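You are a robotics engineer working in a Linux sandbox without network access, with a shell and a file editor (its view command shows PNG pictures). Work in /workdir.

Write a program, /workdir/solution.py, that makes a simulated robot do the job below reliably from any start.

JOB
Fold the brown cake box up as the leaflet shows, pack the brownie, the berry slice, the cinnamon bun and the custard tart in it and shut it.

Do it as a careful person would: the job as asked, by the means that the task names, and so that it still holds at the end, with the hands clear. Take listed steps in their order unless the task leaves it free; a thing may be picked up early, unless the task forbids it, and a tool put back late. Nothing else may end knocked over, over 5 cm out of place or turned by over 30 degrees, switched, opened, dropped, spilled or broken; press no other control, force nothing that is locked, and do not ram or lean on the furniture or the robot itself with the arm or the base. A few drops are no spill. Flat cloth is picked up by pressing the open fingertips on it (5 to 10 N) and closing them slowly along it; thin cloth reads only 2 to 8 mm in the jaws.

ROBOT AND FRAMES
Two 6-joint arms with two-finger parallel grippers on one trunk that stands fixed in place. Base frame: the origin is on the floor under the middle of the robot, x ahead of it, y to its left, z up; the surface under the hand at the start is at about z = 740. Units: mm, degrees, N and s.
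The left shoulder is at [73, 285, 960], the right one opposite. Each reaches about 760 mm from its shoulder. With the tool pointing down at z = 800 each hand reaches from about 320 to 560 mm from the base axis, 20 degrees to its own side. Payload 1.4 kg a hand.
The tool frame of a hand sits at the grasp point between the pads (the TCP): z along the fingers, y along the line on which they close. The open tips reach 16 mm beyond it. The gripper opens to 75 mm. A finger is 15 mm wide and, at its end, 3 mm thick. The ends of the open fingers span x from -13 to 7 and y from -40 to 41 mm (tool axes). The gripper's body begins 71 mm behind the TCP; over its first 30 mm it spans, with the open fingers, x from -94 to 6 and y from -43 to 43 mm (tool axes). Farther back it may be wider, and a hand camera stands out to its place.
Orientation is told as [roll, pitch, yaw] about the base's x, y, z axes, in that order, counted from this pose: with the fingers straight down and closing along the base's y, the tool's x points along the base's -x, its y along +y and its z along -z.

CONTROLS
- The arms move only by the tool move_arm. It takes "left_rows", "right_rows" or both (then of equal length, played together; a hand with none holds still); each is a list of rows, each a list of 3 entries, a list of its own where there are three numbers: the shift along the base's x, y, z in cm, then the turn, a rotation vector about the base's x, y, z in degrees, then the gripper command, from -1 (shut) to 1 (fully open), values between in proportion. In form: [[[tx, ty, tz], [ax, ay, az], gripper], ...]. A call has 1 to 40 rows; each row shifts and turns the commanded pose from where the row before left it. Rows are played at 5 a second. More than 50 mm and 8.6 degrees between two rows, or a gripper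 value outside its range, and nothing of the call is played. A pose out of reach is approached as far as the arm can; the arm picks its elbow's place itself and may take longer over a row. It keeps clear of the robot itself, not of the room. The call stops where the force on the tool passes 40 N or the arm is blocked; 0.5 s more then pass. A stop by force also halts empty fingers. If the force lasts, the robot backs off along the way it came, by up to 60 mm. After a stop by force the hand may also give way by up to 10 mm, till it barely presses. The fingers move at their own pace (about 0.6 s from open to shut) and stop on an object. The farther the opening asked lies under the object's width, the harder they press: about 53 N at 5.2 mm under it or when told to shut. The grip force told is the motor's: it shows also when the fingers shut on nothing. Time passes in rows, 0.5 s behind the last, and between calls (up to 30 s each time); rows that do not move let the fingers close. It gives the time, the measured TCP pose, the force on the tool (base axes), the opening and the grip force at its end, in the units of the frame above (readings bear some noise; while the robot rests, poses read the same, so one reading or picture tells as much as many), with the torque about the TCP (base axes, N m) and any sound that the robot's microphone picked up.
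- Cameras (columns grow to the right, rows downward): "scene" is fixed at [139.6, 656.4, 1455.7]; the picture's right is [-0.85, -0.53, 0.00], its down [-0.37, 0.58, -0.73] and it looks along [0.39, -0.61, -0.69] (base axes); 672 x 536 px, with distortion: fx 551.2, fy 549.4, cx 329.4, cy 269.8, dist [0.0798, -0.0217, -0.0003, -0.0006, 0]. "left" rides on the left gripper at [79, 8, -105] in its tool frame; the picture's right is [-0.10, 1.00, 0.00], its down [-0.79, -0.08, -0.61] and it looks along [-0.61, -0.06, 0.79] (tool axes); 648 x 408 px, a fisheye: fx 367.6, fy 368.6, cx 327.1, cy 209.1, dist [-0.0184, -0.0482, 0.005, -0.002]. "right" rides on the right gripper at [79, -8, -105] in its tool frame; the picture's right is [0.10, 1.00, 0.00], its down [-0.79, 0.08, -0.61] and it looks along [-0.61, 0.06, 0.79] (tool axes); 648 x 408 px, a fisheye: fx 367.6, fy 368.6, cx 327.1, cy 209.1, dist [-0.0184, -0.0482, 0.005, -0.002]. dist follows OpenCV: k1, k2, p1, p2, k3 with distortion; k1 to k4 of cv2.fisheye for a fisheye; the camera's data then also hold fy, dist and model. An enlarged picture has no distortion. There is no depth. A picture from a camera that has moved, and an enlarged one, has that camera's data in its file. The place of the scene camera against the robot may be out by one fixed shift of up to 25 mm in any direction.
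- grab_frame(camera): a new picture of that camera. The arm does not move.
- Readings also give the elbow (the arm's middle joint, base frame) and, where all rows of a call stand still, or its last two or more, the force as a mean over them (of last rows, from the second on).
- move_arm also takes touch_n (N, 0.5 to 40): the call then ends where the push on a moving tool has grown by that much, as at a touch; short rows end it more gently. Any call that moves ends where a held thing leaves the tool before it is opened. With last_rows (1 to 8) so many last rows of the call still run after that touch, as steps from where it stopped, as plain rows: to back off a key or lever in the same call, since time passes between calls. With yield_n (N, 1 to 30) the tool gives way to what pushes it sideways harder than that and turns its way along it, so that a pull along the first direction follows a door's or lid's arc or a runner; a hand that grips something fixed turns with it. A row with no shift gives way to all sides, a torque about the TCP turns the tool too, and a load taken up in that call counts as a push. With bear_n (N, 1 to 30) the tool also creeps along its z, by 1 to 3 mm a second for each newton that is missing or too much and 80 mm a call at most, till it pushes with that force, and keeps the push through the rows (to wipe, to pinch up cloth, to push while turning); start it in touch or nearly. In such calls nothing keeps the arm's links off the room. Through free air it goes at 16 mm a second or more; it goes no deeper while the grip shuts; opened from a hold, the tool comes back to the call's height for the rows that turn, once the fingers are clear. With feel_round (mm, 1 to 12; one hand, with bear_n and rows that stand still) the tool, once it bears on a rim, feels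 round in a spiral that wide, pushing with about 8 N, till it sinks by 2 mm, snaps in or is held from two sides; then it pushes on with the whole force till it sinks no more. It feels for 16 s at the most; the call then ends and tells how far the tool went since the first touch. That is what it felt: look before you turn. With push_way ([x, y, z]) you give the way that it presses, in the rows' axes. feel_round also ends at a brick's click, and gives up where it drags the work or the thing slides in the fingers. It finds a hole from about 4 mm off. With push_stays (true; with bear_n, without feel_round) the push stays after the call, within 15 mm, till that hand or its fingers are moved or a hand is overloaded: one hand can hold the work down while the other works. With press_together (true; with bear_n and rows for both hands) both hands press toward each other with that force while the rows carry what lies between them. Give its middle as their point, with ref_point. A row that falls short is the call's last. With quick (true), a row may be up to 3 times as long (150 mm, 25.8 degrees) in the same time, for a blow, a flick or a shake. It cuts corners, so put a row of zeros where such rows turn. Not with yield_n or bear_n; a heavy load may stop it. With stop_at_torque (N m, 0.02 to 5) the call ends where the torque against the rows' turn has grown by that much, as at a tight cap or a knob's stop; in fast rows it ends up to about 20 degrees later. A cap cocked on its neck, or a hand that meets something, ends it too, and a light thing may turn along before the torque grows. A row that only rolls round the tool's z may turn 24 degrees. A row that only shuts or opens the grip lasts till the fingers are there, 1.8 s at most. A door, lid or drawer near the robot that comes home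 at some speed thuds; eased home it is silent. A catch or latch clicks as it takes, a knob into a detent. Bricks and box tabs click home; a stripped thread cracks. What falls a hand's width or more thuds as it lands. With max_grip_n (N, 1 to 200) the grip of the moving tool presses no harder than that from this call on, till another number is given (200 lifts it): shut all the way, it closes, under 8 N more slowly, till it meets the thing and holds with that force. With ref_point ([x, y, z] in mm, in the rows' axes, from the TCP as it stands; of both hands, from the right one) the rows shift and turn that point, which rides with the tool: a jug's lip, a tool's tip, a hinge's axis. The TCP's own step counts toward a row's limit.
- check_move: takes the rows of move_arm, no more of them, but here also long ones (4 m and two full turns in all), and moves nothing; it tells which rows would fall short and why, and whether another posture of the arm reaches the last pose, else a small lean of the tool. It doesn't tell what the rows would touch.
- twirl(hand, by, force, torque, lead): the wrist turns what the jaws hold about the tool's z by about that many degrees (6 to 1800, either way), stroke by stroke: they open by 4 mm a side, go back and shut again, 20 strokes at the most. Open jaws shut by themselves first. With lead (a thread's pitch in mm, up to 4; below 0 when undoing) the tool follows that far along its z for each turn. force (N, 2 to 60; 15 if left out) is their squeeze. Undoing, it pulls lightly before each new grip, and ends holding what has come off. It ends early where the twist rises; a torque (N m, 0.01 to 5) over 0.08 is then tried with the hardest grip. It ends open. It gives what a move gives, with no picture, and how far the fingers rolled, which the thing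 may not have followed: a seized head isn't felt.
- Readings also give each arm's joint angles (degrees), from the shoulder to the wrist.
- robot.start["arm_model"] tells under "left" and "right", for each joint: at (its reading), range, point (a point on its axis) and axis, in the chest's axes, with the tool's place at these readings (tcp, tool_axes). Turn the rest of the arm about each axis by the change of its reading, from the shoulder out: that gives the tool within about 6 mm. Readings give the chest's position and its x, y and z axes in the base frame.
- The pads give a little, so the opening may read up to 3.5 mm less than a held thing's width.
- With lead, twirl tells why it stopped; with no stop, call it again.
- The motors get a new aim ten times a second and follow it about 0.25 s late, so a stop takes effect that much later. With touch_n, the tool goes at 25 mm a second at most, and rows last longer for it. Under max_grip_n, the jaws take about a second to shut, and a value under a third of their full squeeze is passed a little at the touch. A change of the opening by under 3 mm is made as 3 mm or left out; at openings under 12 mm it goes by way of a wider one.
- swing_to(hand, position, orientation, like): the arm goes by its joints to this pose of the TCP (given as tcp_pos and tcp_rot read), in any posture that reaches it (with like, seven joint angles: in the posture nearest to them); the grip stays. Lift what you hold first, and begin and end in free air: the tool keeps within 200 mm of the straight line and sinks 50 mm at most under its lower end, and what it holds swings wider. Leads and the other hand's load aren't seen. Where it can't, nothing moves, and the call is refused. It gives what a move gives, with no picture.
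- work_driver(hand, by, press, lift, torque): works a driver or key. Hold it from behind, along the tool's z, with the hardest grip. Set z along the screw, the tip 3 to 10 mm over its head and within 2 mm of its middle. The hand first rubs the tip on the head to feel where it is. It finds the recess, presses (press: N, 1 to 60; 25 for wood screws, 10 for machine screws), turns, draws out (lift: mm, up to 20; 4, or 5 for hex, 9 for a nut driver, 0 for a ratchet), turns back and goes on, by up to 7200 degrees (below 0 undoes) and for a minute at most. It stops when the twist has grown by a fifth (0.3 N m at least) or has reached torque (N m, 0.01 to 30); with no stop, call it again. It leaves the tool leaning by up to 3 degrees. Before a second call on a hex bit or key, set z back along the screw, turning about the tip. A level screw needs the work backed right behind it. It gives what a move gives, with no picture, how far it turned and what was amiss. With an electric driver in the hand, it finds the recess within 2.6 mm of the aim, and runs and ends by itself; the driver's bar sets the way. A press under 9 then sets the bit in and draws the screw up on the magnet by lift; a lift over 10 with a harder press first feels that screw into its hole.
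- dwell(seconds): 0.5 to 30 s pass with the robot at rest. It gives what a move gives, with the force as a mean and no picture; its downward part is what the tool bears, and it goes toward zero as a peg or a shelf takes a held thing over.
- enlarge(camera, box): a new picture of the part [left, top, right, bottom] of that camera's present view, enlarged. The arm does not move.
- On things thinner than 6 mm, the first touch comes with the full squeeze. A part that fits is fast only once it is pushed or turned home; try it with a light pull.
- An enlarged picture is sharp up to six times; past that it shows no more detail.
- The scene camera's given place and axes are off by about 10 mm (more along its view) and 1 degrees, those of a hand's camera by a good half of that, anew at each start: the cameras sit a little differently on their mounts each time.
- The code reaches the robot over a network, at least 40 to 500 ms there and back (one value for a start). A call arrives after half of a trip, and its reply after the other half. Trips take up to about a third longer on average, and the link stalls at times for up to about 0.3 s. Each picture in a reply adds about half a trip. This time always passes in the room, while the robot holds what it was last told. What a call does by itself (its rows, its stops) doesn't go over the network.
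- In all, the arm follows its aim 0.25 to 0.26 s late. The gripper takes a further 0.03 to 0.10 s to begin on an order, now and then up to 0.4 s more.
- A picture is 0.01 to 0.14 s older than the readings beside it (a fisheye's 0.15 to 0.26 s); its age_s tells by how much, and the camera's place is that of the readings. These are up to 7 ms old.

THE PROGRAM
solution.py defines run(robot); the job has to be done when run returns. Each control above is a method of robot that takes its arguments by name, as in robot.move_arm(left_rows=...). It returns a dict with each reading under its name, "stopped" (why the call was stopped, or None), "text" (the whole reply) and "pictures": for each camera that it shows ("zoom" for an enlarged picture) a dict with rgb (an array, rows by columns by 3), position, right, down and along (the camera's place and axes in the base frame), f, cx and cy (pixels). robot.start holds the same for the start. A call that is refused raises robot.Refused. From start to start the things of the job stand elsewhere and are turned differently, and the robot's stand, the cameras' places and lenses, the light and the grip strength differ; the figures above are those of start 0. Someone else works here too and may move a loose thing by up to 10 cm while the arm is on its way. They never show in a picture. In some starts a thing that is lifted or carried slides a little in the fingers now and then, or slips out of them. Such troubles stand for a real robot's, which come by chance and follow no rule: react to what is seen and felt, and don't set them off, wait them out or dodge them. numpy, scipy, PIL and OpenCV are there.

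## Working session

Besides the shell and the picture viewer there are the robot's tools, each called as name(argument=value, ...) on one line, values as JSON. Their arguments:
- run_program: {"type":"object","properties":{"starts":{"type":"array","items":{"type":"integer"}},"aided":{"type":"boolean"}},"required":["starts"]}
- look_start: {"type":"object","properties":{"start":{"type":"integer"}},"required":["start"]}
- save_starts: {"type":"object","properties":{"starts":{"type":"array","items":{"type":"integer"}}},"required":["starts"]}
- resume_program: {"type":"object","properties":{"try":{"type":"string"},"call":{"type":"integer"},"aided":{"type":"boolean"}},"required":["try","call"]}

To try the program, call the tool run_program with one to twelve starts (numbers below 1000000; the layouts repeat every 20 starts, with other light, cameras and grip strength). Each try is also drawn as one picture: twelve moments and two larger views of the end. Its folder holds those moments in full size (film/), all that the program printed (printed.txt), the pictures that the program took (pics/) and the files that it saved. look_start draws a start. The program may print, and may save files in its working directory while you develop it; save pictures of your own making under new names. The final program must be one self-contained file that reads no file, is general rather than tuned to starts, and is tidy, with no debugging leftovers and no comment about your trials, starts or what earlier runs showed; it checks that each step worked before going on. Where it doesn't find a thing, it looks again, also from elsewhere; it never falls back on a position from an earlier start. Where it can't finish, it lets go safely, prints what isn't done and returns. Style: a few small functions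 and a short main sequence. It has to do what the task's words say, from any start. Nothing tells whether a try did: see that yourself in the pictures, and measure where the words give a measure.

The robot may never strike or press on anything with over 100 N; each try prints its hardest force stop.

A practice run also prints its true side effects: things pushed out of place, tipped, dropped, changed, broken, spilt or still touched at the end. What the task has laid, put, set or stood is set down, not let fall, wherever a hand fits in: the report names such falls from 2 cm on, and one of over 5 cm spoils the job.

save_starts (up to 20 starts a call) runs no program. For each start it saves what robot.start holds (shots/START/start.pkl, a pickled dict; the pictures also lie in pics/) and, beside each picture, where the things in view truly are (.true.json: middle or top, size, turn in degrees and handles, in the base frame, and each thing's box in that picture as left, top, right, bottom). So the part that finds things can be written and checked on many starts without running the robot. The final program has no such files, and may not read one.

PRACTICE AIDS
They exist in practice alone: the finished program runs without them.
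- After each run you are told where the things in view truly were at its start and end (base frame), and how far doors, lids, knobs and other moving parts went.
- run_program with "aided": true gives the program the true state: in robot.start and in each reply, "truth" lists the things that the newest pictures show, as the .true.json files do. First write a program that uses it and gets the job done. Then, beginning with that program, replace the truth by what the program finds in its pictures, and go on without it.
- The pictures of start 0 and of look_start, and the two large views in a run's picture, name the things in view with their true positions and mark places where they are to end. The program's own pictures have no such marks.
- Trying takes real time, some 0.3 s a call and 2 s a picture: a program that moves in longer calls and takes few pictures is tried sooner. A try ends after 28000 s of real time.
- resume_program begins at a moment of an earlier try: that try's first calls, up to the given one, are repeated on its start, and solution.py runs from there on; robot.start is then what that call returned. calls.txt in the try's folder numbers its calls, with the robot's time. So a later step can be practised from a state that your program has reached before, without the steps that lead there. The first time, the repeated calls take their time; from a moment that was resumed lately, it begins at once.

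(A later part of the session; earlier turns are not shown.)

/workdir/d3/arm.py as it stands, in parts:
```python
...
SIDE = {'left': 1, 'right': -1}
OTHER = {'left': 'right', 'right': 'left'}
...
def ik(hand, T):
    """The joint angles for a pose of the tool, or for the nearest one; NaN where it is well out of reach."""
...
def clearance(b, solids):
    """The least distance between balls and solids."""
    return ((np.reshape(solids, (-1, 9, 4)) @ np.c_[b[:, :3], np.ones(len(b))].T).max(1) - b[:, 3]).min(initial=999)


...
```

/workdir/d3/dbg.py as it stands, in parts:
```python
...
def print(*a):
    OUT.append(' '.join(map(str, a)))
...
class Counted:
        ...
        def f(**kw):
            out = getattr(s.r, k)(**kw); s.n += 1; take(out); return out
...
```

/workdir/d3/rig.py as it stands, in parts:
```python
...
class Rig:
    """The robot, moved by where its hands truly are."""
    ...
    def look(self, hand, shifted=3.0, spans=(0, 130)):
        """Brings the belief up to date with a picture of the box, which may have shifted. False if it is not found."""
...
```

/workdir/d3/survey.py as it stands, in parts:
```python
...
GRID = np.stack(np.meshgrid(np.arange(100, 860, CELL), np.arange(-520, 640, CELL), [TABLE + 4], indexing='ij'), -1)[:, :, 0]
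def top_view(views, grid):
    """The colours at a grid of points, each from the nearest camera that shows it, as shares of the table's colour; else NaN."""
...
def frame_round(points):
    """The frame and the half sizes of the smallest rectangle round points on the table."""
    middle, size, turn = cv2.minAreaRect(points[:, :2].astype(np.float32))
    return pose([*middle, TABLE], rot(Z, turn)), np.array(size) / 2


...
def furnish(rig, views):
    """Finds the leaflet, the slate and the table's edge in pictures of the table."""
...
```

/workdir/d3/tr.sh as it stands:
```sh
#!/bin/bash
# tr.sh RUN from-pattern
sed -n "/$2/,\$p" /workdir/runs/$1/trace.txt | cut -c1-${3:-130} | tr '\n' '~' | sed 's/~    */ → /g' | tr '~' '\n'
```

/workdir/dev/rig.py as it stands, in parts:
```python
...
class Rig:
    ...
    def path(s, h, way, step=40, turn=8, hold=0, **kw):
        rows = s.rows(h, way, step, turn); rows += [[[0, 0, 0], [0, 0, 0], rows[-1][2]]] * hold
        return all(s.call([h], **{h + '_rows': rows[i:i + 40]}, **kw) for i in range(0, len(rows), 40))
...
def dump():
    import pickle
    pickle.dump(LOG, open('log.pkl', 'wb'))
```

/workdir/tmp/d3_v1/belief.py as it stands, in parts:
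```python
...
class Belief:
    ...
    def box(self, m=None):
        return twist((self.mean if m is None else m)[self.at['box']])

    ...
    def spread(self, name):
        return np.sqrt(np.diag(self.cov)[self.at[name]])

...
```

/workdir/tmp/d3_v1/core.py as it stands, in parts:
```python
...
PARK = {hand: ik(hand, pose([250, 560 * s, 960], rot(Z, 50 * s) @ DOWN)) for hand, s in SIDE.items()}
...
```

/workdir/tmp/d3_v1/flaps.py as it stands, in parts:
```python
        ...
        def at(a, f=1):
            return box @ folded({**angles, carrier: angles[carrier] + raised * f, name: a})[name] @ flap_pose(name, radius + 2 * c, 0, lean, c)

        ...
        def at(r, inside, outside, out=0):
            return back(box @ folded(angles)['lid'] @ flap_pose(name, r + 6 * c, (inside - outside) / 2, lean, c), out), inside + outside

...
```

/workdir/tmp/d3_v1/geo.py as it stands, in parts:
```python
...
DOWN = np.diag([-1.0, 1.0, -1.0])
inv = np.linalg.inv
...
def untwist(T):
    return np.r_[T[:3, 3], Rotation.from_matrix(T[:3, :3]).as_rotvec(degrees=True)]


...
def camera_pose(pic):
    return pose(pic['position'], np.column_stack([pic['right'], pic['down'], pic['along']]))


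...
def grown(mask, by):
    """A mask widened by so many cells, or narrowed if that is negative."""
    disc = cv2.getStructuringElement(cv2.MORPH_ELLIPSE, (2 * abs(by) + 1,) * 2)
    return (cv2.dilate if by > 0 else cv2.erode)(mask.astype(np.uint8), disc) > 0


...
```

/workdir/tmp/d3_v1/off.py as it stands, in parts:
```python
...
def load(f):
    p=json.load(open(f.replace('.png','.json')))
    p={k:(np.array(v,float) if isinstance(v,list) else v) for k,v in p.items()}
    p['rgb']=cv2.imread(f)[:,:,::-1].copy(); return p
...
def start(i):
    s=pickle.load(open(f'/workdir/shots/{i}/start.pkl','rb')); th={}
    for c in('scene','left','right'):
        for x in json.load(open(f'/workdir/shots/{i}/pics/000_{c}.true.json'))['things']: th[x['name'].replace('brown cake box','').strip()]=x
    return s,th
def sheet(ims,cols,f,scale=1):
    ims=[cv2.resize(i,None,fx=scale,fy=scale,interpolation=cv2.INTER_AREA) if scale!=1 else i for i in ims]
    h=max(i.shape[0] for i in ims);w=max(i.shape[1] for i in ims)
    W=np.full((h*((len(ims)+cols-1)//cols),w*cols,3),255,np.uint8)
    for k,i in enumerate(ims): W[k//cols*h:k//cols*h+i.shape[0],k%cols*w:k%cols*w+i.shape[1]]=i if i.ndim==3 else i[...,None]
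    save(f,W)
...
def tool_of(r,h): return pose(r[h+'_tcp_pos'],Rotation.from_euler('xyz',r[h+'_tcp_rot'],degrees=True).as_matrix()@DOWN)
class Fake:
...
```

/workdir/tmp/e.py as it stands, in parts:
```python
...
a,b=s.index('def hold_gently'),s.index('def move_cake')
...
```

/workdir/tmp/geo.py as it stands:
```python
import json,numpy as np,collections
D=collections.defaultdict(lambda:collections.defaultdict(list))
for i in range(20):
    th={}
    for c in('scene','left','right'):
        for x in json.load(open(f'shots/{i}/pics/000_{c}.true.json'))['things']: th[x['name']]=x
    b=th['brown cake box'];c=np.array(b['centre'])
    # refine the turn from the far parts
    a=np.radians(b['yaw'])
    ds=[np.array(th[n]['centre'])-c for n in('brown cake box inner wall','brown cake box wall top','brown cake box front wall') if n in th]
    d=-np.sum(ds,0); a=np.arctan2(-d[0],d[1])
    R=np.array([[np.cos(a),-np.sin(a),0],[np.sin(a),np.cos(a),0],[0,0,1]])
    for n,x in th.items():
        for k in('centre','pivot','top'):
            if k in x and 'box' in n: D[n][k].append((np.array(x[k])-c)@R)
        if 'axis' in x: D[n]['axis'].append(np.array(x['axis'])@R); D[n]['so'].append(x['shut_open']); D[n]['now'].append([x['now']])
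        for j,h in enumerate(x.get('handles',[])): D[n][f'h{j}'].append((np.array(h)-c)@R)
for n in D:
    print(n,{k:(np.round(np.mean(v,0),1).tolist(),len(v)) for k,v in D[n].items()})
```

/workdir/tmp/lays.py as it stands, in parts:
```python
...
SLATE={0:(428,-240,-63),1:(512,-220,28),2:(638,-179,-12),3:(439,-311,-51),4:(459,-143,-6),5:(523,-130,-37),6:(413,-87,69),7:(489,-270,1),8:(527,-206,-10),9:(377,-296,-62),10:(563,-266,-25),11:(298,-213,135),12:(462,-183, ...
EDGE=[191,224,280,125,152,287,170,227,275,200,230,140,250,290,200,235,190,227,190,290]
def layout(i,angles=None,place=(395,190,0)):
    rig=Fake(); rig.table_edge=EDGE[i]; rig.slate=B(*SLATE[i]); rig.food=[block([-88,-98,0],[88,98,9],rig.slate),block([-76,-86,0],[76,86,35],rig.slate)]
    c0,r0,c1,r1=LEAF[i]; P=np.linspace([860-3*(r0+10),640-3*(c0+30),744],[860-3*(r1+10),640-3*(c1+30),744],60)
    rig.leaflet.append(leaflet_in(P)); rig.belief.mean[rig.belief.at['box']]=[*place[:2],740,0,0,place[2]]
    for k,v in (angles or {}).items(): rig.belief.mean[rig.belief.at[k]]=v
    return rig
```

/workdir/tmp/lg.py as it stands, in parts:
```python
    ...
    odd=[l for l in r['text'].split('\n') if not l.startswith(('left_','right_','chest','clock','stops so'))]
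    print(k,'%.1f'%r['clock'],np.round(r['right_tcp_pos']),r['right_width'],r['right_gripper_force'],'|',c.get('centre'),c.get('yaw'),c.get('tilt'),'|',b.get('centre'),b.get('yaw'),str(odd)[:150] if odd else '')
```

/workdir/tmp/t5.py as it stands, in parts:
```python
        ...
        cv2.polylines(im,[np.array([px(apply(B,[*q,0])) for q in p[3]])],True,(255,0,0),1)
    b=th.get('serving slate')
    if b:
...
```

```bash
cd /workdir && head -3 runs/118_start360/trace.txt; d3/tr.sh 118_start366 "mark e" | head -14; cat tmp/sv.py; cat d3/off.py; grep -h squeezed runs/*/trace.txt | sort | uniq -c | sort -k3,3n -k4,4 | awk '{printf "%s×%s %s; ", $1,$3,$4}'
```

```text
== mark a call 0 0s T[326 50 741 -36.0 ]
edge 197.0 slate [814. -46.  90.] 1 (np.True_, np.True_, np.True_, np.True_, np.True_) B[337 47 740.8 -36.9 ]
  place room 36 [395. 190.   0.]
== mark e call 497 973s T[399 152 741 3.0 back=85 ear-+=89 lid=47]
  room 11 (135, 12, -15, 0, 1)
  rolled 128 w2.9 [-1. -2. -0.] → back=30/85 lid=39/38 tuck=-4/-16 ear-+=84/89 wing-=66/66 ear++=86/91 
  room 15 (0, 1)
  squeezed 172 w5.4 → back=22/85 lid=47/47 tuck=-5/-12 ear-+=84/89 wing-=93/97 ear++=87/91 
  place room 13 [355. 165.  30.]
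  room 39 (135, 12, 20, 0, -1)
  rolled 134 w2.2 [-1.  2.  1.] → back=22/85 tuck=-11/-12 ear++=87/91 wing+=65/68 
  room 44 (0, -1)
  squeezed 172 w4.3 → back=21/85 ear++=87/91 wing+=95/97 
  place room 20 [400. 170.   0.]
  room 38 (38, 40, -1)
  rolled 116 w2.2 [-0. -0. -3.] → back=16/85 tuck=54/59 ear++=87/91 
== mark f call 558 1124s T[400 177 741 0.0 rim=85 inner=96 ear-+=84 wing-=97 wing+=96 tuck=59]
exec(open('tmp/p1.py').read().split("if __name__")[0])
import glob
def entries(run):
    L=pickle.load(open(run+'/log.pkl','rb'))
    try: end=pickle.load(open(run+'/mark_b.pkl','rb'))['last']['clock']
    except Exception: end=1e9
    for k,e in enumerate(L):
        if 'pic' in e and e['cam']=='left' and 38<e['r']['clock']<=end and not e['span']: yield k,e
def rebuild(e):
    h=e['cam']; b=Belief(); b.mean,b.cov=[x.copy() for x in e['prior']]
    pic=prepare(dict(e['pic']),e['mount'][h],min(75,e['r'][h+'_width'])); pic['clear']=np.unpackbits(e['clear'])[:408*648].reshape(408,648)>0
    read=camera_pose(pic)@inv(e['told'][h]); err=b.error(h,np.delete(np.array(e['r'][h+'_joint angles'],float),2))
    return b,pic,(lambda m: read@twist(err@m)@e['mount'][h])
if __name__=='__main__':
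  for run in sorted(sum((glob.glob('runs/'+a) for a in sys.argv[1:]),[])):
    out=[];n=[0,0]
    for k,e in entries(run):
        b,pic,cam=rebuild(e); T={c:e['true'].get(c,{}).get('now',0) for c in (('side',1),('side',-1))}
        un=[c for c in b.unsure() if c[0]=='side']; kind='i' if un else 'a'
        name=un[0] if un else ('side',1) if b.angles()['side',1]<66 else ('side',-1)
        if not un and 66<=b.angles()['side',1]<84: continue
        b.expect(name,45,25); ok=b.update(pic,cam,0); n[kind=='a']+=1
        a,sp=b.angles()[name],b.spread(name)[0]
        if abs(a-T[name])>3.5 or sp>5 or not ok: out.append('%s%d%s:%.0f±%.0f/%.0f%s'%(kind,k,'-+'[name[1]>0],a,sp,T[name],'' if ok else '!'))
    print(run[5:],n,*out,flush=True)
import json,pickle,os,sys,time
_d='/workdir/d3'
for _f in os.environ.get('MODS','geo').split(): exec(open(f'{_d}/{_f}.py').read())
np.set_printoptions(precision=2,suppress=True,linewidth=170)
def load(f):
    p=json.load(open(f.replace('.png','.json')))
    p={k:(np.array(v,float) if isinstance(v,list) else v) for k,v in p.items()}
    p['rgb']=cv2.imread(f)[:,:,::-1].copy(); return p
def save(f,rgb): cv2.imwrite(f,np.ascontiguousarray(rgb[:,:,::-1]))
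def start(i):
    s=pickle.load(open(f'/workdir/shots/{i}/start.pkl','rb')); th={}
    for c in('scene','left','right'):
        for x in json.load(open(f'/workdir/shots/{i}/pics/000_{c}.true.json'))['things']: th[x['name'].replace('brown cake box','').strip()]=x
    return s,th
def sheet(ims,cols,f,scale=1):
    ims=[cv2.resize(i,None,fx=scale,fy=scale,interpolation=cv2.INTER_AREA) if scale!=1 else i for i in ims]
    h=max(i.shape[0] for i in ims);w=max(i.shape[1] for i in ims)
    W=np.full((h*((len(ims)+cols-1)//cols),w*cols,3),255,np.uint8)
    for k,i in enumerate(ims): W[k//cols*h:k//cols*h+i.shape[0],k%cols*w:k%cols*w+i.shape[1]]=i if i.ndim==3 else i[...,None]
    save(f,W)
def dots(im,uv,col=(0,255,255),r=1):
    for p in uv:
        if np.all(np.abs(p)<5000): cv2.circle(im,tuple((p*8).astype(int).tolist()),int(r*8),col,-1,cv2.LINE_AA,3)
    return im
def tool_of(r,h): return pose(r[h+'_tcp_pos'],Rotation.from_euler('xyz',r[h+'_tcp_rot'],degrees=True).as_matrix()@DOWN)
class Fake:
    failed_key=None
    def __init__(s): s.leaflet,s.food,s.cakes,s.table_edge,s.busy,s.belief,s.slate=[],[],{},0,set(),Belief(),None
    def width(s,h): return 0
def B(x,y,yaw): return pose([x,y,740],rot(Z,yaw))
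def angs(**k):
    a={n:0 for n in CREASES}
    for n in CREASES:
        for key,v in k.items():
            if key in (n, n[0]): a[n]=v
    return a
def why(rig,hand,track,box,A,moving,arm):
    worst={}
    for i,part in enumerate(track):
        for j,(T,w) in enumerate(part):
            q=ik(hand,T)
            if np.isnan(q[0]): worst['reach']=(-99,i,j); continue
            b=balls(hand,q,w); palm=b[:-11][b[:-11,3]>12]; m=np.minimum(q-LOW,HIGH-q)
            d={'j%d'%(k+1):3*m[k] for k in range(6)}
            d.update(elbow=2*(q[2]-30),body=clearance(b[:-3],BODY+rig.leaflet+rig.food),card=3*clearance(b,cards(box,A,moving if i else ())),arm=gap(b,arm)-35,own=gap(palm,b[-3:]),table=(palm[:,2]-palm[:,3]).min()-TABLE+10)
            for k,v in d.items():
                if v<worst.get(k,(30,))[0]: worst[k]=(v,i,j)
    return ' '.join('%s %.0f@%d.%d'%(k,*v) for k,v in sorted(worst.items(),key=lambda x:x[1][0])[:3])

def said(*a): pass
1×118 w20.7; 1×119 w39.5; 1×126 w21.8; 1×128 w20.6; 2×172 w3.8; 1×172 w3.9; 2×172 w4.0; 1×172 w4.1; 9×172 w4.2; 7×172 w4.3; 12×172 w4.4; 12×172 w4.5; 5×172 w4.6; 5×172 w4.7; 11×172 w4.8; 6×172 w4.9; 5×172 w5.0; 7×172 w5.1; 8×172 w5.2; 3×172 w5.3; 7×172 w5.4; 8×172 w5.5; 3×172 w5.7; 4×172 w5.8; 6×172 w5.9; 3×172 w6.0; 1×172 w6.5; 1×172 w8.2; 
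```

```bash
cd /workdir && grep -l furnish tmp/*.py d3/*.py; cat tmp/p1.py; cat tmp/rp.py | head -40; cat d3/eye.py; nproc; ls -d runs/*/ | wc -l
```

```text
tmp/final_try.py
tmp/final_v1.py
tmp/final_v2.py
tmp/final_v3.py
tmp/final_v4.py
tmp/final_v5.py
tmp/final_v6.py
d3/survey.py
import os,sys
os.environ['MODS']='geo arm blank eye belief rig core survey carry sides flaps front lid cakes close'
exec(open('d3/off.py').read()); exec(open('tmp/lays.py').read())
def marked(run,m):
    d=pickle.load(open(f'runs/{run}/mark_{m}.pkl','rb')); rig=Fake(); rig.__dict__.update(d['rig']); rig.belief.__dict__.update(d['belief']); rig.busy=set(); return rig
if __name__=='__main__' and len(sys.argv)==1:
  for run in ('090_start91','090_start111'):
    rig=marked(run,'f'); rig.belief.mean[rig.belief.at['box']]=[404,83,740,0,0,-17]; rig.food=[]
    print(rig.belief.mean[rig.belief.at['right']])
    cake=pose([234,-215,FOOT],rot(Z,132+90))
    arm=balls('left',PARK['left'],0); tr=partial(pack_tracks,'berry slice',cake,SLOTS[3])
    got={k:l for l,k,w in choices(rig,'right',tr)}
    for k,t in tr(rig.belief.box(),rig.belief.angles()):
        if k in got: print(k,round(got[k]),why(rig,'right',t,rig.belief.box(),rig.belief.angles(),(),arm))
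exec(open('tmp/p1.py').read().split("if __name__")[0])
import glob
run=sys.argv[1]
s,_=start(0)
told={h:inv(tool_of(s,h))@camera_pose(s['pictures'][h]) for h in SIDE}
def readings(h,p):
    T=camera_pose(p)@inv(told[h]); q=ik(h,T)
    return {h+'_tcp_pos':T[:3,3],h+'_tcp_rot':Rotation.from_matrix(T[:3,:3]@DOWN.T).as_euler('xyz',degrees=True),h+'_joint angles':np.insert(q,2,0),h+'_width':75}
class R:
    def __init__(s):
        P={h:load(f'runs/{run}/pics/000_{h}.png') for h in SIDE}; s.start={'pictures':P,**readings('left',P['left']),**readings('right',P['right'])}
    def grab_frame(s,camera): return {'pictures':{camera:s.p},**readings(camera,s.p)}
def noted(rig,name,pic,camera,belief,span):
    x=belief.mean[belief.at['box']]
    print(F[-13:],span,belief.score[0],belief.score[1],x[[0,1,2,5]],'side %.0f±%.0f'%(belief.angles()['side',1],belief.spread(('side',1))[0]),belief.mean[belief.at['left']])
    im=pic['rgb'].copy(); i,uv,n,o=visible_edges(pic,belief.places(belief.mean,camera)); dots(im,uv[o]); dots(im,uv[~o],(255,0,0))
    t=pic['brown']/(pic['grey']+10); IMS[F.split('/')[-1][:3]]=[im,cv2.applyColorMap(np.clip(t*400+40,0,255).astype(np.uint8),cv2.COLORMAP_JET)[:,:,::-1],((t>BROWN)*255).astype(np.uint8)]
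IMS={}
np.set_printoptions(precision=1)
r=R(); rig=Rig(r)
print(rig.mount_fit,untwist(inv(rig.told['left'])@rig.mount['left']))
fs=sorted(glob.glob(f'runs/{run}/pics/*.png'))[3:]
for i,F in enumerate(fs[:int(sys.argv[2])]):
    h=F.split('_')[-1][:-4]; r.p=load(F)
    if i==0: rig.look(h,spans=(250,))
    elif i<6: rig.look(h,shifted=0)
    elif i%2==0: rig.look(h)
    else:
        rig.belief.expect(('side',1),min(rig.belief.angles()['side',1]+15,85),18); rig.look(h,10)
    if i==5: print(rig.mount_fit,untwist(inv(rig.told['left'])@rig.mount['left']))

if len(sys.argv)>3: sheet([i for k in sys.argv[3:] for i in IMS[k]],3,'tmp/a.png',0.8)


# ---------------------------------------------------------------- seeing

BROWN, GRAIN = 0.22, 0.3
FINGER = [np.array([[6, 22.3, -46], [6.3, 17.8, -36], [5.3, 7.75, -9], [6.4, 2.8, 14]]), np.array([[6.5, 2, 15.3], [6.5, 0.8, 15.3]]),
          np.array([[4.5, 0, 16], [-5, 0, 16], [-18, 0.1, 2], [-37.3, 1.3, -20]])]


def gripper_in(pic, mount, width):
    """Marks where a camera's own gripper lies in its picture."""
    covered = np.zeros(pic['rgb'].shape[:2], np.uint8)
    finger = np.vstack([FINGER[0], FINGER[2], [[-80, 0, -68], [7, 0, -72], [7, 25, -72], [7, 25, -58]]]) + [0, width / 2, 0]
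    palm = np.array([[x, y, z] for x, z in ((9, -66), (9, -100), (-90, -70)) for y in np.linspace(-45, 45, 7)])
    for part in (finger, finger * [1, -1, 1], palm):
        cv2.fillConvexPoly(covered, cv2.convexHull(project(pic, apply(inv(mount), part)).astype(np.int32)), 1)
    return covered > 0


def prepare(pic, mount, width):
    """Adds a picture's colours, its brightness and its brownness. The gripper, and all of about its hue, count as grey."""
    rgb = cv2.GaussianBlur(pic['rgb'].astype(np.float32), (0, 0), 0.8)
    hues = (rgb + 1) / (rgb.mean(2, keepdims=True) + 1)
    plain = (np.abs(hues - np.median(hues[gripper_in(pic, mount, width)], axis=0)).max(2) < 0.07) & (rgb.max(2) < 245) & (rgb.min(2) > 15)
    rgb = np.where(rgb < 250, np.minimum(rgb / np.median(hues[plain][::9], axis=0), 255), rgb)
    pic['colour'], pic['grey'], pic['brown'] = rgb, rgb.mean(2), rgb[..., 0] - rgb[..., 2]
    return pic


def finger_outline(width):
    parts = [along(line, step) for line, step in zip(FINGER, (3, 0.3, 2.5))]
    P, ways = np.vstack([p[0] for p in parts]) + [0, width / 2, 0], np.vstack([p[1] for p in parts])
    return np.vstack([P, P * [1, -1, 1]]), np.vstack([-ways, ways * [1, -1, 1]])


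def solve(residuals, x, information, rounds=2, soft=1.0):
    """Robust Gauss-Newton steps on residuals(x), with x expected near zero; gives x and its information."""
    for _ in range(rounds):
        r = residuals(x)
        J = np.column_stack([(residuals(x + d) - r) * 100 for d in np.eye(len(x)) / 100])
        step = np.zeros(len(x))
        for _ in range(6):
            w = 1 / (1 + ((r + J @ step) / soft)**2)
            H = J.T * w @ J * GRAIN / soft**2 + information
            step = -np.linalg.solve(H, J.T @ (w * r) * GRAIN / soft**2 + information @ x)
        x = x + step
    return x, H


def camera_in_hand(pic, mount, width):
    """The share of the fingers' outline that a picture shows, and from that where the camera truly sits in the tool's frame."""
    P, ways = finger_outline(width)

    def seen(x):
        T = inv(mount @ twist(x))
        return image_normals(pic, apply(T, P), ways @ T[:3, :3].T)

    n = seen(np.zeros(6))[1]
    shifts = np.stack(np.meshgrid(*[np.arange(-21, 22, 1.5)] * 3), -1).reshape(-1, 3)
    uv, light = project(pic, apply(inv(mount), P[::2]) - shifts[:, None]), np.log(cv2.GaussianBlur(pic['grey'], (0, 0), 1.5) + 10)
    contrast = np.clip(sample(light, uv + 3 * n[::2]) - sample(light, uv - 3 * n[::2]), -0.5, 0.5).sum(1)
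    x = np.r_[shifts[contrast.argmax()], 0, 0, 0]
    for reach in (6, 4, 3):
        (uv, n), s = seen(x), np.arange(-reach - 1, reach + 2.0)
        profile = sample(pic['grey'], uv[:, None] + s[:, None] * n[:, None])
        offset, height = best_step(profile[:, 2:] - profile[:, :-2], s[1:-1])
        goal, good = uv + offset[:, None] * n, height > 8
        x, _ = solve(lambda x: ((seen(x)[0] - goal) * n).sum(1)[good], x, np.diag(1 / np.array([8, 8, 8, 0.4, 0.4, 0.4])**2), soft=reach / 10)
    return np.mean(good & (np.abs(((seen(x)[0] - goal) * n).sum(1)) < 1)), mount @ twist(x)


def hide_robot(pic, mount, width, body):
    """Marks what the camera's own gripper and the rest of the robot, balls in the camera's axes, leave clear of a picture."""
    covered = np.ones(pic['grey'].shape, np.uint8)
    cv2.circle(covered, (round(pic['cx']), round(pic['cy'])), round(0.94 * pic['f']), 0, -1)
    for *middle, radius in body:
        if middle[2] > radius:
            cv2.circle(covered, project(pic, np.array(middle)).astype(int).tolist(), int(pic['f'] * radius / np.linalg.norm(middle)), 1, -1)
    pic['clear'] = ~grown(covered | gripper_in(pic, mount, width), 3)


def find_edges(pic, places, reach, skip):
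    """Looks across each of the box's expected edges for the real one: index, pixel found, normal; and those sought."""
    i, uv, n, outline = visible_edges(pic, places)
    use = (outline | (reach <= 7)) & ~owned_by(skip)[i]
    i, uv, n, outline = i[use], uv[use], n[use], outline[use]
    if not len(i):
        return i, uv, n, i
    s = np.arange(-reach - 3, reach + 4.0)
    at = uv[:, None] + s[:, None] * n[:, None]
    grey, brown = (sum(sample(pic[k], at + d * n[:, None, ::-1] * [1, -1]) for d in (-1.5, 0, 1.5)) / 3 for k in ('grey', 'brown'))
    tint, before, after = brown / (grey + 10), slice(0, -6), slice(6, None)
    drop = (brown[:, 2:-4] - brown[:, 4:-2]) * (tint[:, before] > BROWN) * (tint[:, after] < BROWN) * (grey[:, after] > 0.5 * grey[:, before])
    change = np.abs(grey[:, 2:-4] - grey[:, 4:-2]) * (tint[:, before] > BROWN) * (tint[:, after] > BROWN)
    offset, height = best_step(np.where(outline[:, None], drop, change), s[3:-3])
    goal = uv + offset[:, None] * n
    good = (height > 5) & (sample(pic['clear'].astype(np.float32), goal)[:] > 0.9)
    return i[good], goal[good], n[good], i
2
266
```

```bash
cd /workdir && cat tmp/lays.py | cut -c1-300; cat > tmp/su1.py <<'E'
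exec(open('tmp/p1.py').read().split("if __name__")[0])
import glob
s,_=start(0)
told={h:inv(tool_of(s,h))@camera_pose(s['pictures'][h]) for h in SIDE}
def readings(h,p):
    T=camera_pose(p)@inv(told[h]); q=ik(h,T)
    return {h+'_tcp_pos':T[:3,3],h+'_tcp_rot':Rotation.from_matrix(T[:3,:3]@DOWN.T).as_euler('xyz',degrees=True),h+'_joint angles':np.insert(q,2,0),h+'_width':75}
class R:
    def __init__(s,run):
        P={h:load(f'{run}/pics/000_{h}.png') for h in SIDE}; s.start={'pictures':P,**readings('left',P['left']),**readings('right',P['right'])}
    def grab_frame(s,camera):
        o=OTHER[camera]
        return {'pictures':{camera:s.p},**readings(camera,s.p),**({o+'_joint angles':np.insert(PARK[o],2,0)} if s.parked else {})}
def noted(*a): pass
def surveyed(run):
    fs=sorted(glob.glob(f'{run}/pics/*.png'))[3:9]
    if [f.split('_')[-1][0] for f in fs]!=list('llllrr'): return
    if np.linalg.norm(readings('right',load(fs[5]))['right_tcp_pos']-[400,-280,965])>25: return
    r=R(run); rig=Rig(r); views=[]
    for i,F in enumerate(fs):
        h=F.split('_')[-1][:-4]; r.p=load(F); r.parked=i>0
        if i==0: rig.look(h,spans=(250,))
        else: rig.look(h,shifted=0,spans=(0,130) if rig.belief.spread('box')[0]<50 else (250,)); views.append(rig.view)
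    return rig,views
if __name__=='__main__':
    os.makedirs('tmp/su',exist_ok=True)
    runs={int(r.split('start')[1]):r for r in sorted(glob.glob('runs/*_start*')) if glob.glob(r+'/pics/001_left.png')}
    for n,run in sorted(runs.items(),reverse=True)[int(sys.argv[1])::2]:
        if os.path.exists(f'tmp/su/{n}.pkl'): continue
        try: out=surveyed(run)
        except Exception as e: print(run,repr(e)); continue
        if out: pickle.dump((top_view(out[1],GRID).astype(np.float32),out[0].belief.box()),open(f'tmp/su/{n}.pkl','wb'))
E
export OMP_NUM_THREADS=1; (timeout 560 python3 tmp/su1.py 0 & timeout 560 python3 tmp/su1.py 1; wait); ls tmp/su | wc -l
```

```text
LEAF={0:(42,64,182,96),1:(40,72,175,57),2:(50,64,186,19),3:(70,80,212,80),4:(11,111,153,91),5:(33,46,170,47),6:(63,89,208,96),7:(46,47,182,71),8:(58,26,197,25),9:(60,67,202,68),10:(82,60,218,42),11:(75,75,207,70),12:(26,49,166,32),13:(30,37,168,24),14:(87,66,225,54),15:(35,51,180,66),16:(65,63,208,9
SLATE={0:(428,-240,-63),1:(512,-220,28),2:(638,-179,-12),3:(439,-311,-51),4:(459,-143,-6),5:(523,-130,-37),6:(413,-87,69),7:(489,-270,1),8:(527,-206,-10),9:(377,-296,-62),10:(563,-266,-25),11:(298,-213,135),12:(462,-183,83),13:(573,-135,176),14:(670,-370,20),15:(554,-164,0),16:(354,-290,11),17:(491,
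EDGE=[191,224,280,125,152,287,170,227,275,200,230,140,250,290,200,235,190,227,190,290]
def layout(i,angles=None,place=(395,190,0)):
    rig=Fake(); rig.table_edge=EDGE[i]; rig.slate=B(*SLATE[i]); rig.food=[block([-88,-98,0],[88,98,9],rig.slate),block([-76,-86,0],[76,86,35],rig.slate)]
    c0,r0,c1,r1=LEAF[i]; P=np.linspace([860-3*(r0+10),640-3*(c0+30),744],[860-3*(r1+10),640-3*(c1+30),744],60)
    rig.leaflet.append(leaflet_in(P)); rig.belief.mean[rig.belief.at['box']]=[*place[:2],740,0,0,place[2]]
    for k,v in (angles or {}).items(): rig.belief.mean[rig.belief.at[k]]=v
    return rig
101
```

```bash
cd /workdir && cat > tmp/su2.py <<'E'
exec(open('tmp/p1.py').read().split("if __name__")[0])
import glob
def top_view(v,g): return v
ims=[]
for n in sorted(int(os.path.basename(f)[:-4]) for f in glob.glob('tmp/su/*.pkl')):
    colours,box=pickle.load(open(f'tmp/su/{n}.pkl','rb')); rig=Fake(); rig.belief.mean[rig.belief.at['box']]=untwist(box)
    try: _,slate,paper=furnish(rig,colours.astype(float))
    except Trouble as t: print(n,t); continue
    off=np.linalg.norm(rig.slate[:2,3]-SLATE[n%20][:2]); half=frame_round(GRID[slate])[1]
    ref=layout(n%20).leaflet[0]; probe=np.array([[400,y,800,0] for y in (0,150,300)])
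    dl=max(abs(clearance(p[None],rig.leaflet)-clearance(p[None],[ref])) for p in probe) if rig.leaflet else 999
    bad=off>30 or half.max()>115 or half.min()<75 or dl>35 or abs(rig.table_edge-EDGE[n%20])>30
    if bad or str(n) in sys.argv:
        print(n,'off %.0f'%off,half.round(),'leaf %.0f'%dl,'edge',rig.table_edge,EDGE[n%20])
        im=np.clip(np.nan_to_num(colours)*140,0,255).astype(np.uint8)
        for m,c in ((slate,(0,255,0)),(paper,(0,0,255))): im[m&~grown(m,-1)]=c
        im=np.ascontiguousarray(im[::-1,::-1]); cv2.putText(im,str(n),(3,14),0,0.5,(255,255,0),1); ims.append(im)
if ims: sheet(ims[:16],4,'tmp/a.png')
E
python3 tmp/su2.py 2>&1 | grep -v Warn; ls tmp/su | sort -n | tr '\n' ' ' | sed 's/.pkl//g'
```

```text
71 off 28 [145. 104.] leaf 58 edge 140.0 140
73 off 6 [98. 98.] leaf 101 edge 281.0 290
75 off 26 [96. 91.] leaf 157 edge 221.0 235
76 off 7 [ 86. 100.] leaf 22 edge 146.0 190
78 off 47 [99. 94.] leaf 30 edge 188.0 190
91 off 21 [216. 146.] leaf 60 edge 140.0 140
100 off 425 [136.  51.] leaf 41 edge 143.0 191
110 off 45 [95. 96.] leaf 15 edge 230.0 230
111 off 8 [103.  95.] leaf 65 edge 140.0 140
115 off 26 [96. 90.] leaf 35 edge 224.0 235
116 off 9 [87. 99.] leaf 24 edge 146.0 190
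117 off 30 [83. 93.] leaf 329 edge 233.0 227
120 off 8 [101.  86.] leaf 36 edge 194.0 191
124 off 6 [102.  94.] leaf 35 edge 137.0 152
129 off 10 [97. 97.] leaf 19 edge 128.0 200
131 off 7 [95. 87.] leaf 59 edge 140.0 140
134 off 35 [94. 98.] leaf 20 edge 239.0 200
137 off 29 [85. 91.] leaf 232 edge 236.0 227
139 off 45 [86. 84.] leaf 29 edge 278.0 290
152 off 3 [87. 94.] leaf 123 edge 347.0 250
153 off 3 [98. 98.] leaf 101 edge 284.0 290
300 off 7 [95. 85.] leaf 38 edge 191.0 191
305 off 8 [108.  89.] leaf 148 edge 287.0 287
309 off 1 [111.  94.] leaf 40 edge 128.0 200
310 off 43 [98. 96.] leaf 16 edge 242.0 230
311 off 33 [182. 145.] leaf 58 edge 140.0 140
312 off 8 [ 87. 101.] leaf 135 edge 230.0 250
313 off 3 [98. 99.] leaf 175 edge 281.0 290
314 off 17 [ 95. 110.] leaf 0 edge 239.0 200
315 off 26 [96. 90.] leaf 157 edge 224.0 235
316 off 12 [87. 99.] leaf 22 edge 146.0 190
317 off 29 [81. 91.] leaf 174 edge 365.0 227
318 off 41 [ 90. 100.] leaf 43 edge 185.0 190
320 off 9 [96. 85.] leaf 39 edge 191.0 191
324 off 16 [98. 88.] leaf 29 edge 197.0 152
329 off 14 [97. 99.] leaf 17 edge 155.0 200
330 off 41 [94. 97.] leaf 13 edge 230.0 230
331 off 38 [190. 145.] leaf 57 edge 140.0 140
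333 off 6 [97. 95.] leaf 169 edge 284.0 290
334 off 13 [ 97. 111.] leaf 10 edge 239.0 200
335 off 29 [96. 91.] leaf 122 edge 224.0 235
336 off 8 [ 92. 107.] leaf 23 edge 146.0 190
340 off 7 [96. 87.] leaf 38 edge 191.0 191
344 off 6 [102.  96.] leaf 184 edge 143.0 152
346 off 8 [90. 96.] leaf 40 edge 179.0 170
348 off 15 [91. 97.] leaf 91 edge 284.0 275
349 off 14 [101.  99.] leaf 25 edge 128.0 200
350 off 39 [95. 97.] leaf 13 edge 233.0 230
351 off 13 [108.  89.] leaf 59 edge 140.0 140
352 off 3 [87. 94.] leaf 129 edge 347.0 250
353 off 3 [98. 99.] leaf 107 edge 290.0 290
354 off 19 [ 89. 111.] leaf 66 edge 239.0 200
355 off 27 [95. 90.] leaf 36 edge 221.0 235
356 off 10 [87. 99.] leaf 24 edge 146.0 190
357 off 28 [82. 92.] leaf 324 edge 362.0 227
358 off 45 [99. 95.] leaf 28 edge 185.0 190
360 off 432 [129.  45.] leaf 34 edge 197.0 191
364 off 16 [98. 87.] leaf 29 edge 197.0 152
367 off 6 [98. 88.] leaf 307 edge 227.0 227
369 off 15 [118.  91.] leaf 138 edge 128.0 200
62 63 66 71 73 75 76 78 87 91 100 110 111 113 115 116 117 120 121 122 123 124 125 128 129 131 134 137 139 146 147 152 153 202 300 301 302 303 304 305 306 307 308 309 310 311 312 313 314 315 316 317 318 319 320 321 322 323 324 325 326 327 328 329 330 331 332 333 334 335 336 340 341 342 343 344 345 346 347 348 349 350 351 352 353 354 355 356 357 358 359 360 361 362 363 364 365 366 367 368 369 
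```

View /workdir/tmp/a.png

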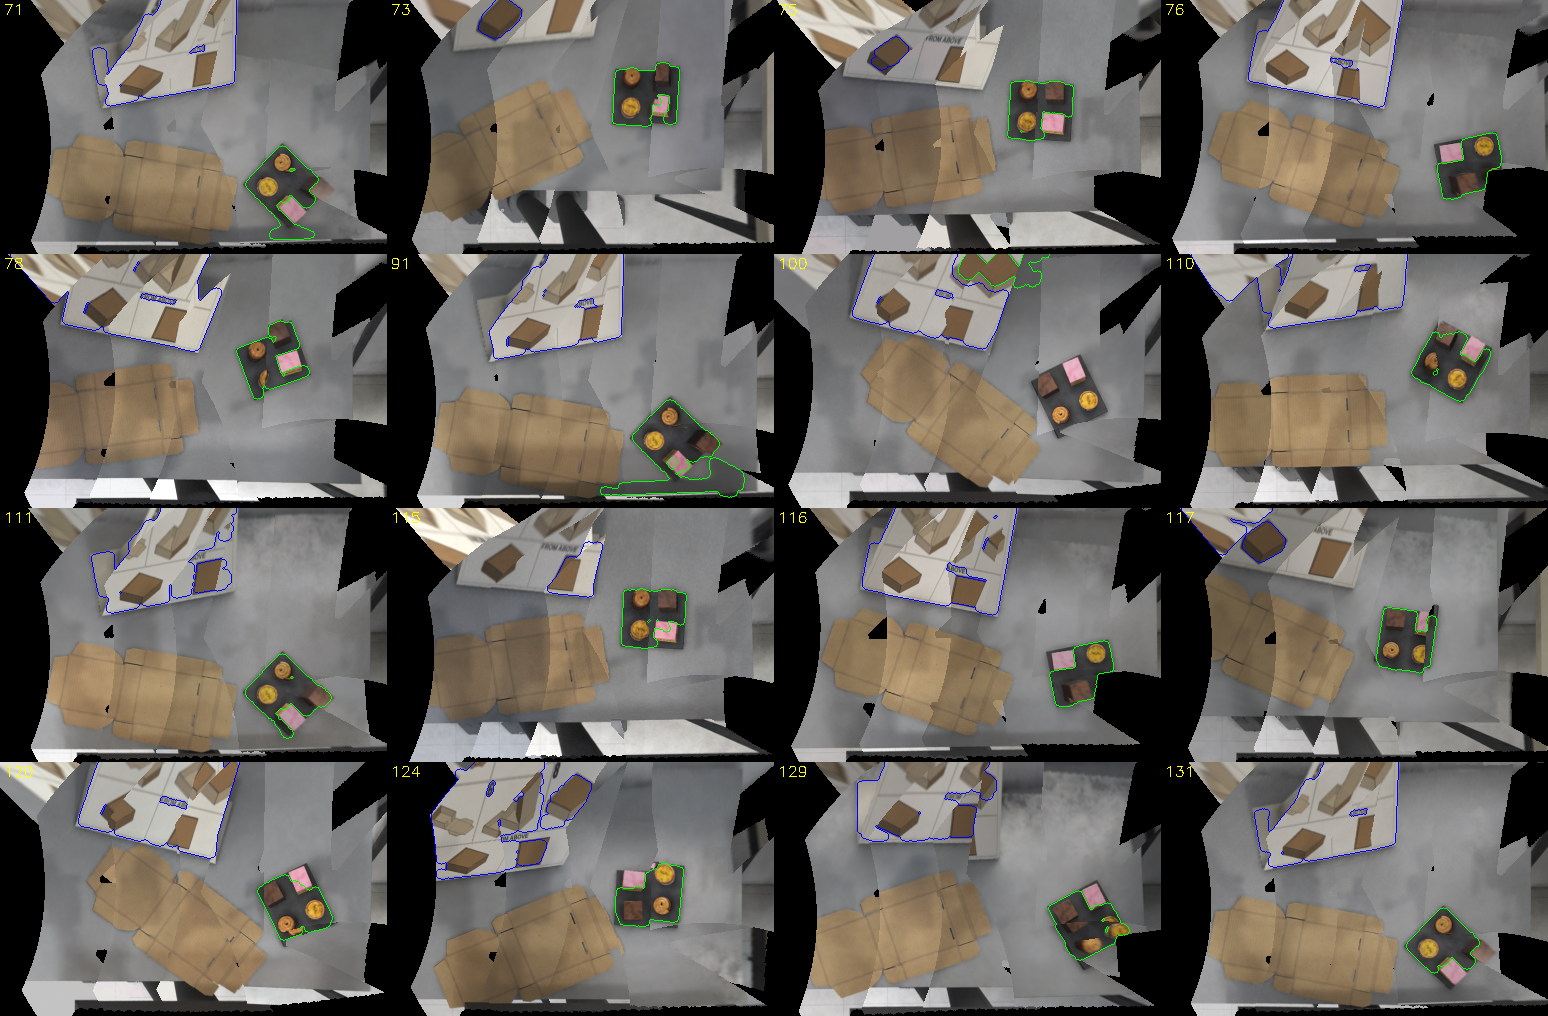

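```bash
cd /workdir && cat > tmp/su3.py <<'E'
exec(open('tmp/p1.py').read().split("if __name__")[0])
ims=[]
for n in map(int,sys.argv[1:]):
    colours,box=pickle.load(open(f'tmp/su/{n}.pkl','rb'))
    im=np.ascontiguousarray(np.clip(np.nan_to_num(colours)*140,0,255).astype(np.uint8)[::-1,::-1]); cv2.putText(im,str(n),(3,14),0,0.5,(255,255,0),1); ims.append(im)
sheet(ims,4,'tmp/a.png')
for i in range(20):
    s,th=start(i); print(i,{k:(th[k].get('centre'),th[k].get('yaw'),th[k].get('size')) for k in th if k in('leaflet','serving slate')})
E
python3 tmp/su3.py 352 357 344 367 369 305 348 354 139 364 361 362
```

```text
0 {'serving slate': ([428.0, -240.0, 744.0], -63.0, [170.0, 190.0, 8.0])}
1 {}
2 {}
3 {'serving slate': ([439.0, -311.0, 744.0], -51.0, [170.0, 190.0, 8.0])}
4 {'serving slate': ([459.0, -143.0, 744.0], -6.0, [170.0, 190.0, 8.0])}
5 {}
6 {'serving slate': ([413.0, -87.0, 744.0], 69.0, [170.0, 190.0, 8.0])}
7 {}
8 {}
9 {'serving slate': ([377.0, -296.0, 744.0], -62.0, [170.0, 190.0, 8.0])}
10 {}
11 {'serving slate': ([298.0, -213.0, 744.0], 135.0, [170.0, 190.0, 8.0])}
12 {'serving slate': ([462.0, -183.0, 744.0], 83.0, [170.0, 190.0, 8.0])}
13 {}
14 {}
15 {}
16 {'serving slate': ([354.0, -290.0, 744.0], 11.0, [170.0, 190.0, 8.0])}
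17 {}
18 {}
19 {}
```

View /workdir/tmp/a.png

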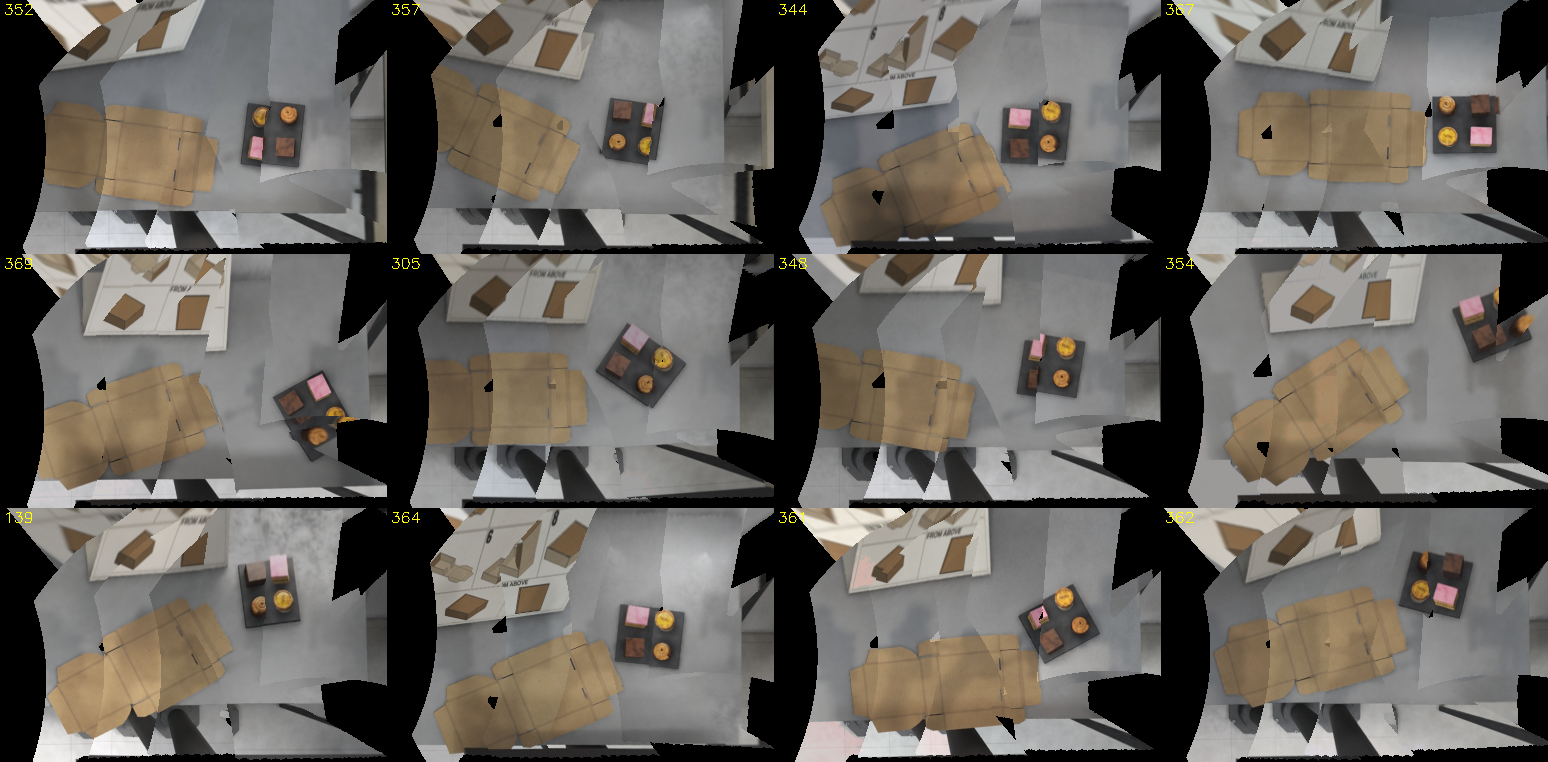

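```bash
cd /workdir && df -h . | tail -1; rm -r tmp/su; python3 - <<'E'
s=open('tmp/su1.py').read()
s=s.replace("(top_view(out[1],GRID).astype(np.float32),out[0].belief.box())","([({k:(v.round().astype(np.uint8) if k=='colour' else v) for k,v in p.items() if k not in ('grey','brown','rgb')},c) for p,c in out[1]],out[0].belief.box())")
open('tmp/su1.py','w').write(s)
E
export OMP_NUM_THREADS=1; (timeout 570 python3 tmp/su1.py 0 & timeout 570 python3 tmp/su1.py 1; wait); ls tmp/su | wc -l; cat d3/geo.py | sed -n 1,110p
```

```text
/dev/vda        252G   14G   68G  17% /
101
import re
from contextlib import suppress
from copy import deepcopy
from functools import partial
from itertools import product

import cv2
import numpy as np
from scipy.spatial.transform import Rotation

X, Y, Z = np.eye(3)
DOWN = np.diag([-1.0, 1.0, -1.0])
inv = np.linalg.inv


def unit(v):
    return np.asarray(v, float) / (np.linalg.norm(v, axis=-1, keepdims=True) + 1e-12)


def pose(p=(0, 0, 0), R=np.eye(3)):
    T = np.eye(4)
    T[:3, :3], T[:3, 3] = R, p
    return T


def rot(axis, deg):
    return cv2.Rodrigues(unit(axis) * np.radians(deg))[0]


def hinge(at, axis, deg):
    """The motion that turns things about a line."""
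    R = rot(axis, deg)
    return pose(np.asarray(at, float) - R @ at, R)


def twist(x):
    """The small motion given by a shift (mm) and a rotation vector (degrees)."""
    return pose(x[:3], cv2.Rodrigues(np.radians(x[3:6]))[0])


def untwist(T):
    return np.r_[T[:3, 3], Rotation.from_matrix(T[:3, :3]).as_rotvec(degrees=True)]


def apply(T, P):
    return np.asarray(P, float) @ T[:3, :3].T + T[:3, 3]


def camera_pose(pic):
    return pose(pic['position'], np.column_stack([pic['right'], pic['down'], pic['along']]))


def project(pic, P):
    """Pixels of points given in a fisheye camera's axes."""
    k, r = pic['dist'], np.hypot(P[..., 0], P[..., 1]) + 1e-9
    t = np.minimum(np.arctan2(r, P[..., 2]), 1.3)
    d = t * (1 + k[0] * t**2 + k[1] * t**4 + k[2] * t**6 + k[3] * t**8)
    return P[..., :2] * (d / r)[..., None] * [pic['f'], pic['fy']] + [pic['cx'], pic['cy']]


def rays(pic, uv):
    """Unit rays, in the camera's axes, through these pixels."""
    t = np.linspace(0, 1.28, 300)
    reach = (project(pic, np.c_[np.sin(t), 0 * t, np.cos(t)])[:, 0] - pic['cx']) / pic['f']
    xy = (np.asarray(uv, float) - [pic['cx'], pic['cy']]) / [pic['f'], pic['fy']]
    r = np.linalg.norm(xy, axis=-1, keepdims=True) + 1e-9
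    a = np.interp(r, np.maximum.accumulate(reach), t)
    return np.concatenate([xy / r * np.sin(a), np.cos(a)], -1)


def sample(img, uv):
    uv = np.asarray(uv, np.float32)
    flat = uv.reshape(len(uv), -1, 2)
    out = cv2.remap(img, flat[..., 0], flat[..., 1], cv2.INTER_LINEAR, borderMode=cv2.BORDER_REPLICATE)
    return out.reshape(uv.shape[:-1] + img.shape[2:])


def along(line, step):
    """Evenly spaced points on a polyline, and its direction at each."""
    pts, ways = [], []
    for a, b in zip(line[:-1], line[1:]):
        n = max(1, round(np.linalg.norm(b - a) / step))
        pts += [a + (b - a) * (i + 0.5) / n for i in range(n)]
        ways += [unit(b - a)] * n
    return np.array(pts), np.array(ways)


def image_normals(pic, P, ways):
    uv = project(pic, P)
    t = project(pic, P + 0.1 * ways) - uv
    return uv, t[:, ::-1] * [1, -1] / (np.linalg.norm(t, axis=1, keepdims=True) + 1e-12)


def best_step(response, s):
    """Place and height of the peak in each row, where nearer peaks count for more."""
    i = np.argmax((response * (1 - 0.4 * np.abs(s) / s[-1]))[:, 1:-1], axis=1) + 1
    a, b, c = (response[np.arange(len(i)), i + k] for k in (-1, 0, 1))
    return s[i] + np.clip((a - c) / np.minimum(2 * (a - 2 * b + c), -1e-6), -1, 1), b


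def grown(mask, by):
    """A mask widened by so many cells, or narrowed if that is negative."""
    disc = cv2.getStructuringElement(cv2.MORPH_ELLIPSE, (2 * abs(by) + 1,) * 2)
    return (cv2.dilate if by > 0 else cv2.erode)(mask.astype(np.uint8), disc) > 0


def patches(mask):
    """The connected parts of a mask, the largest first."""
    count, labels = cv2.connectedComponents(mask.astype(np.uint8))
    return sorted((labels == i for i in range(1, count)), key=lambda patch: -patch.sum())
```

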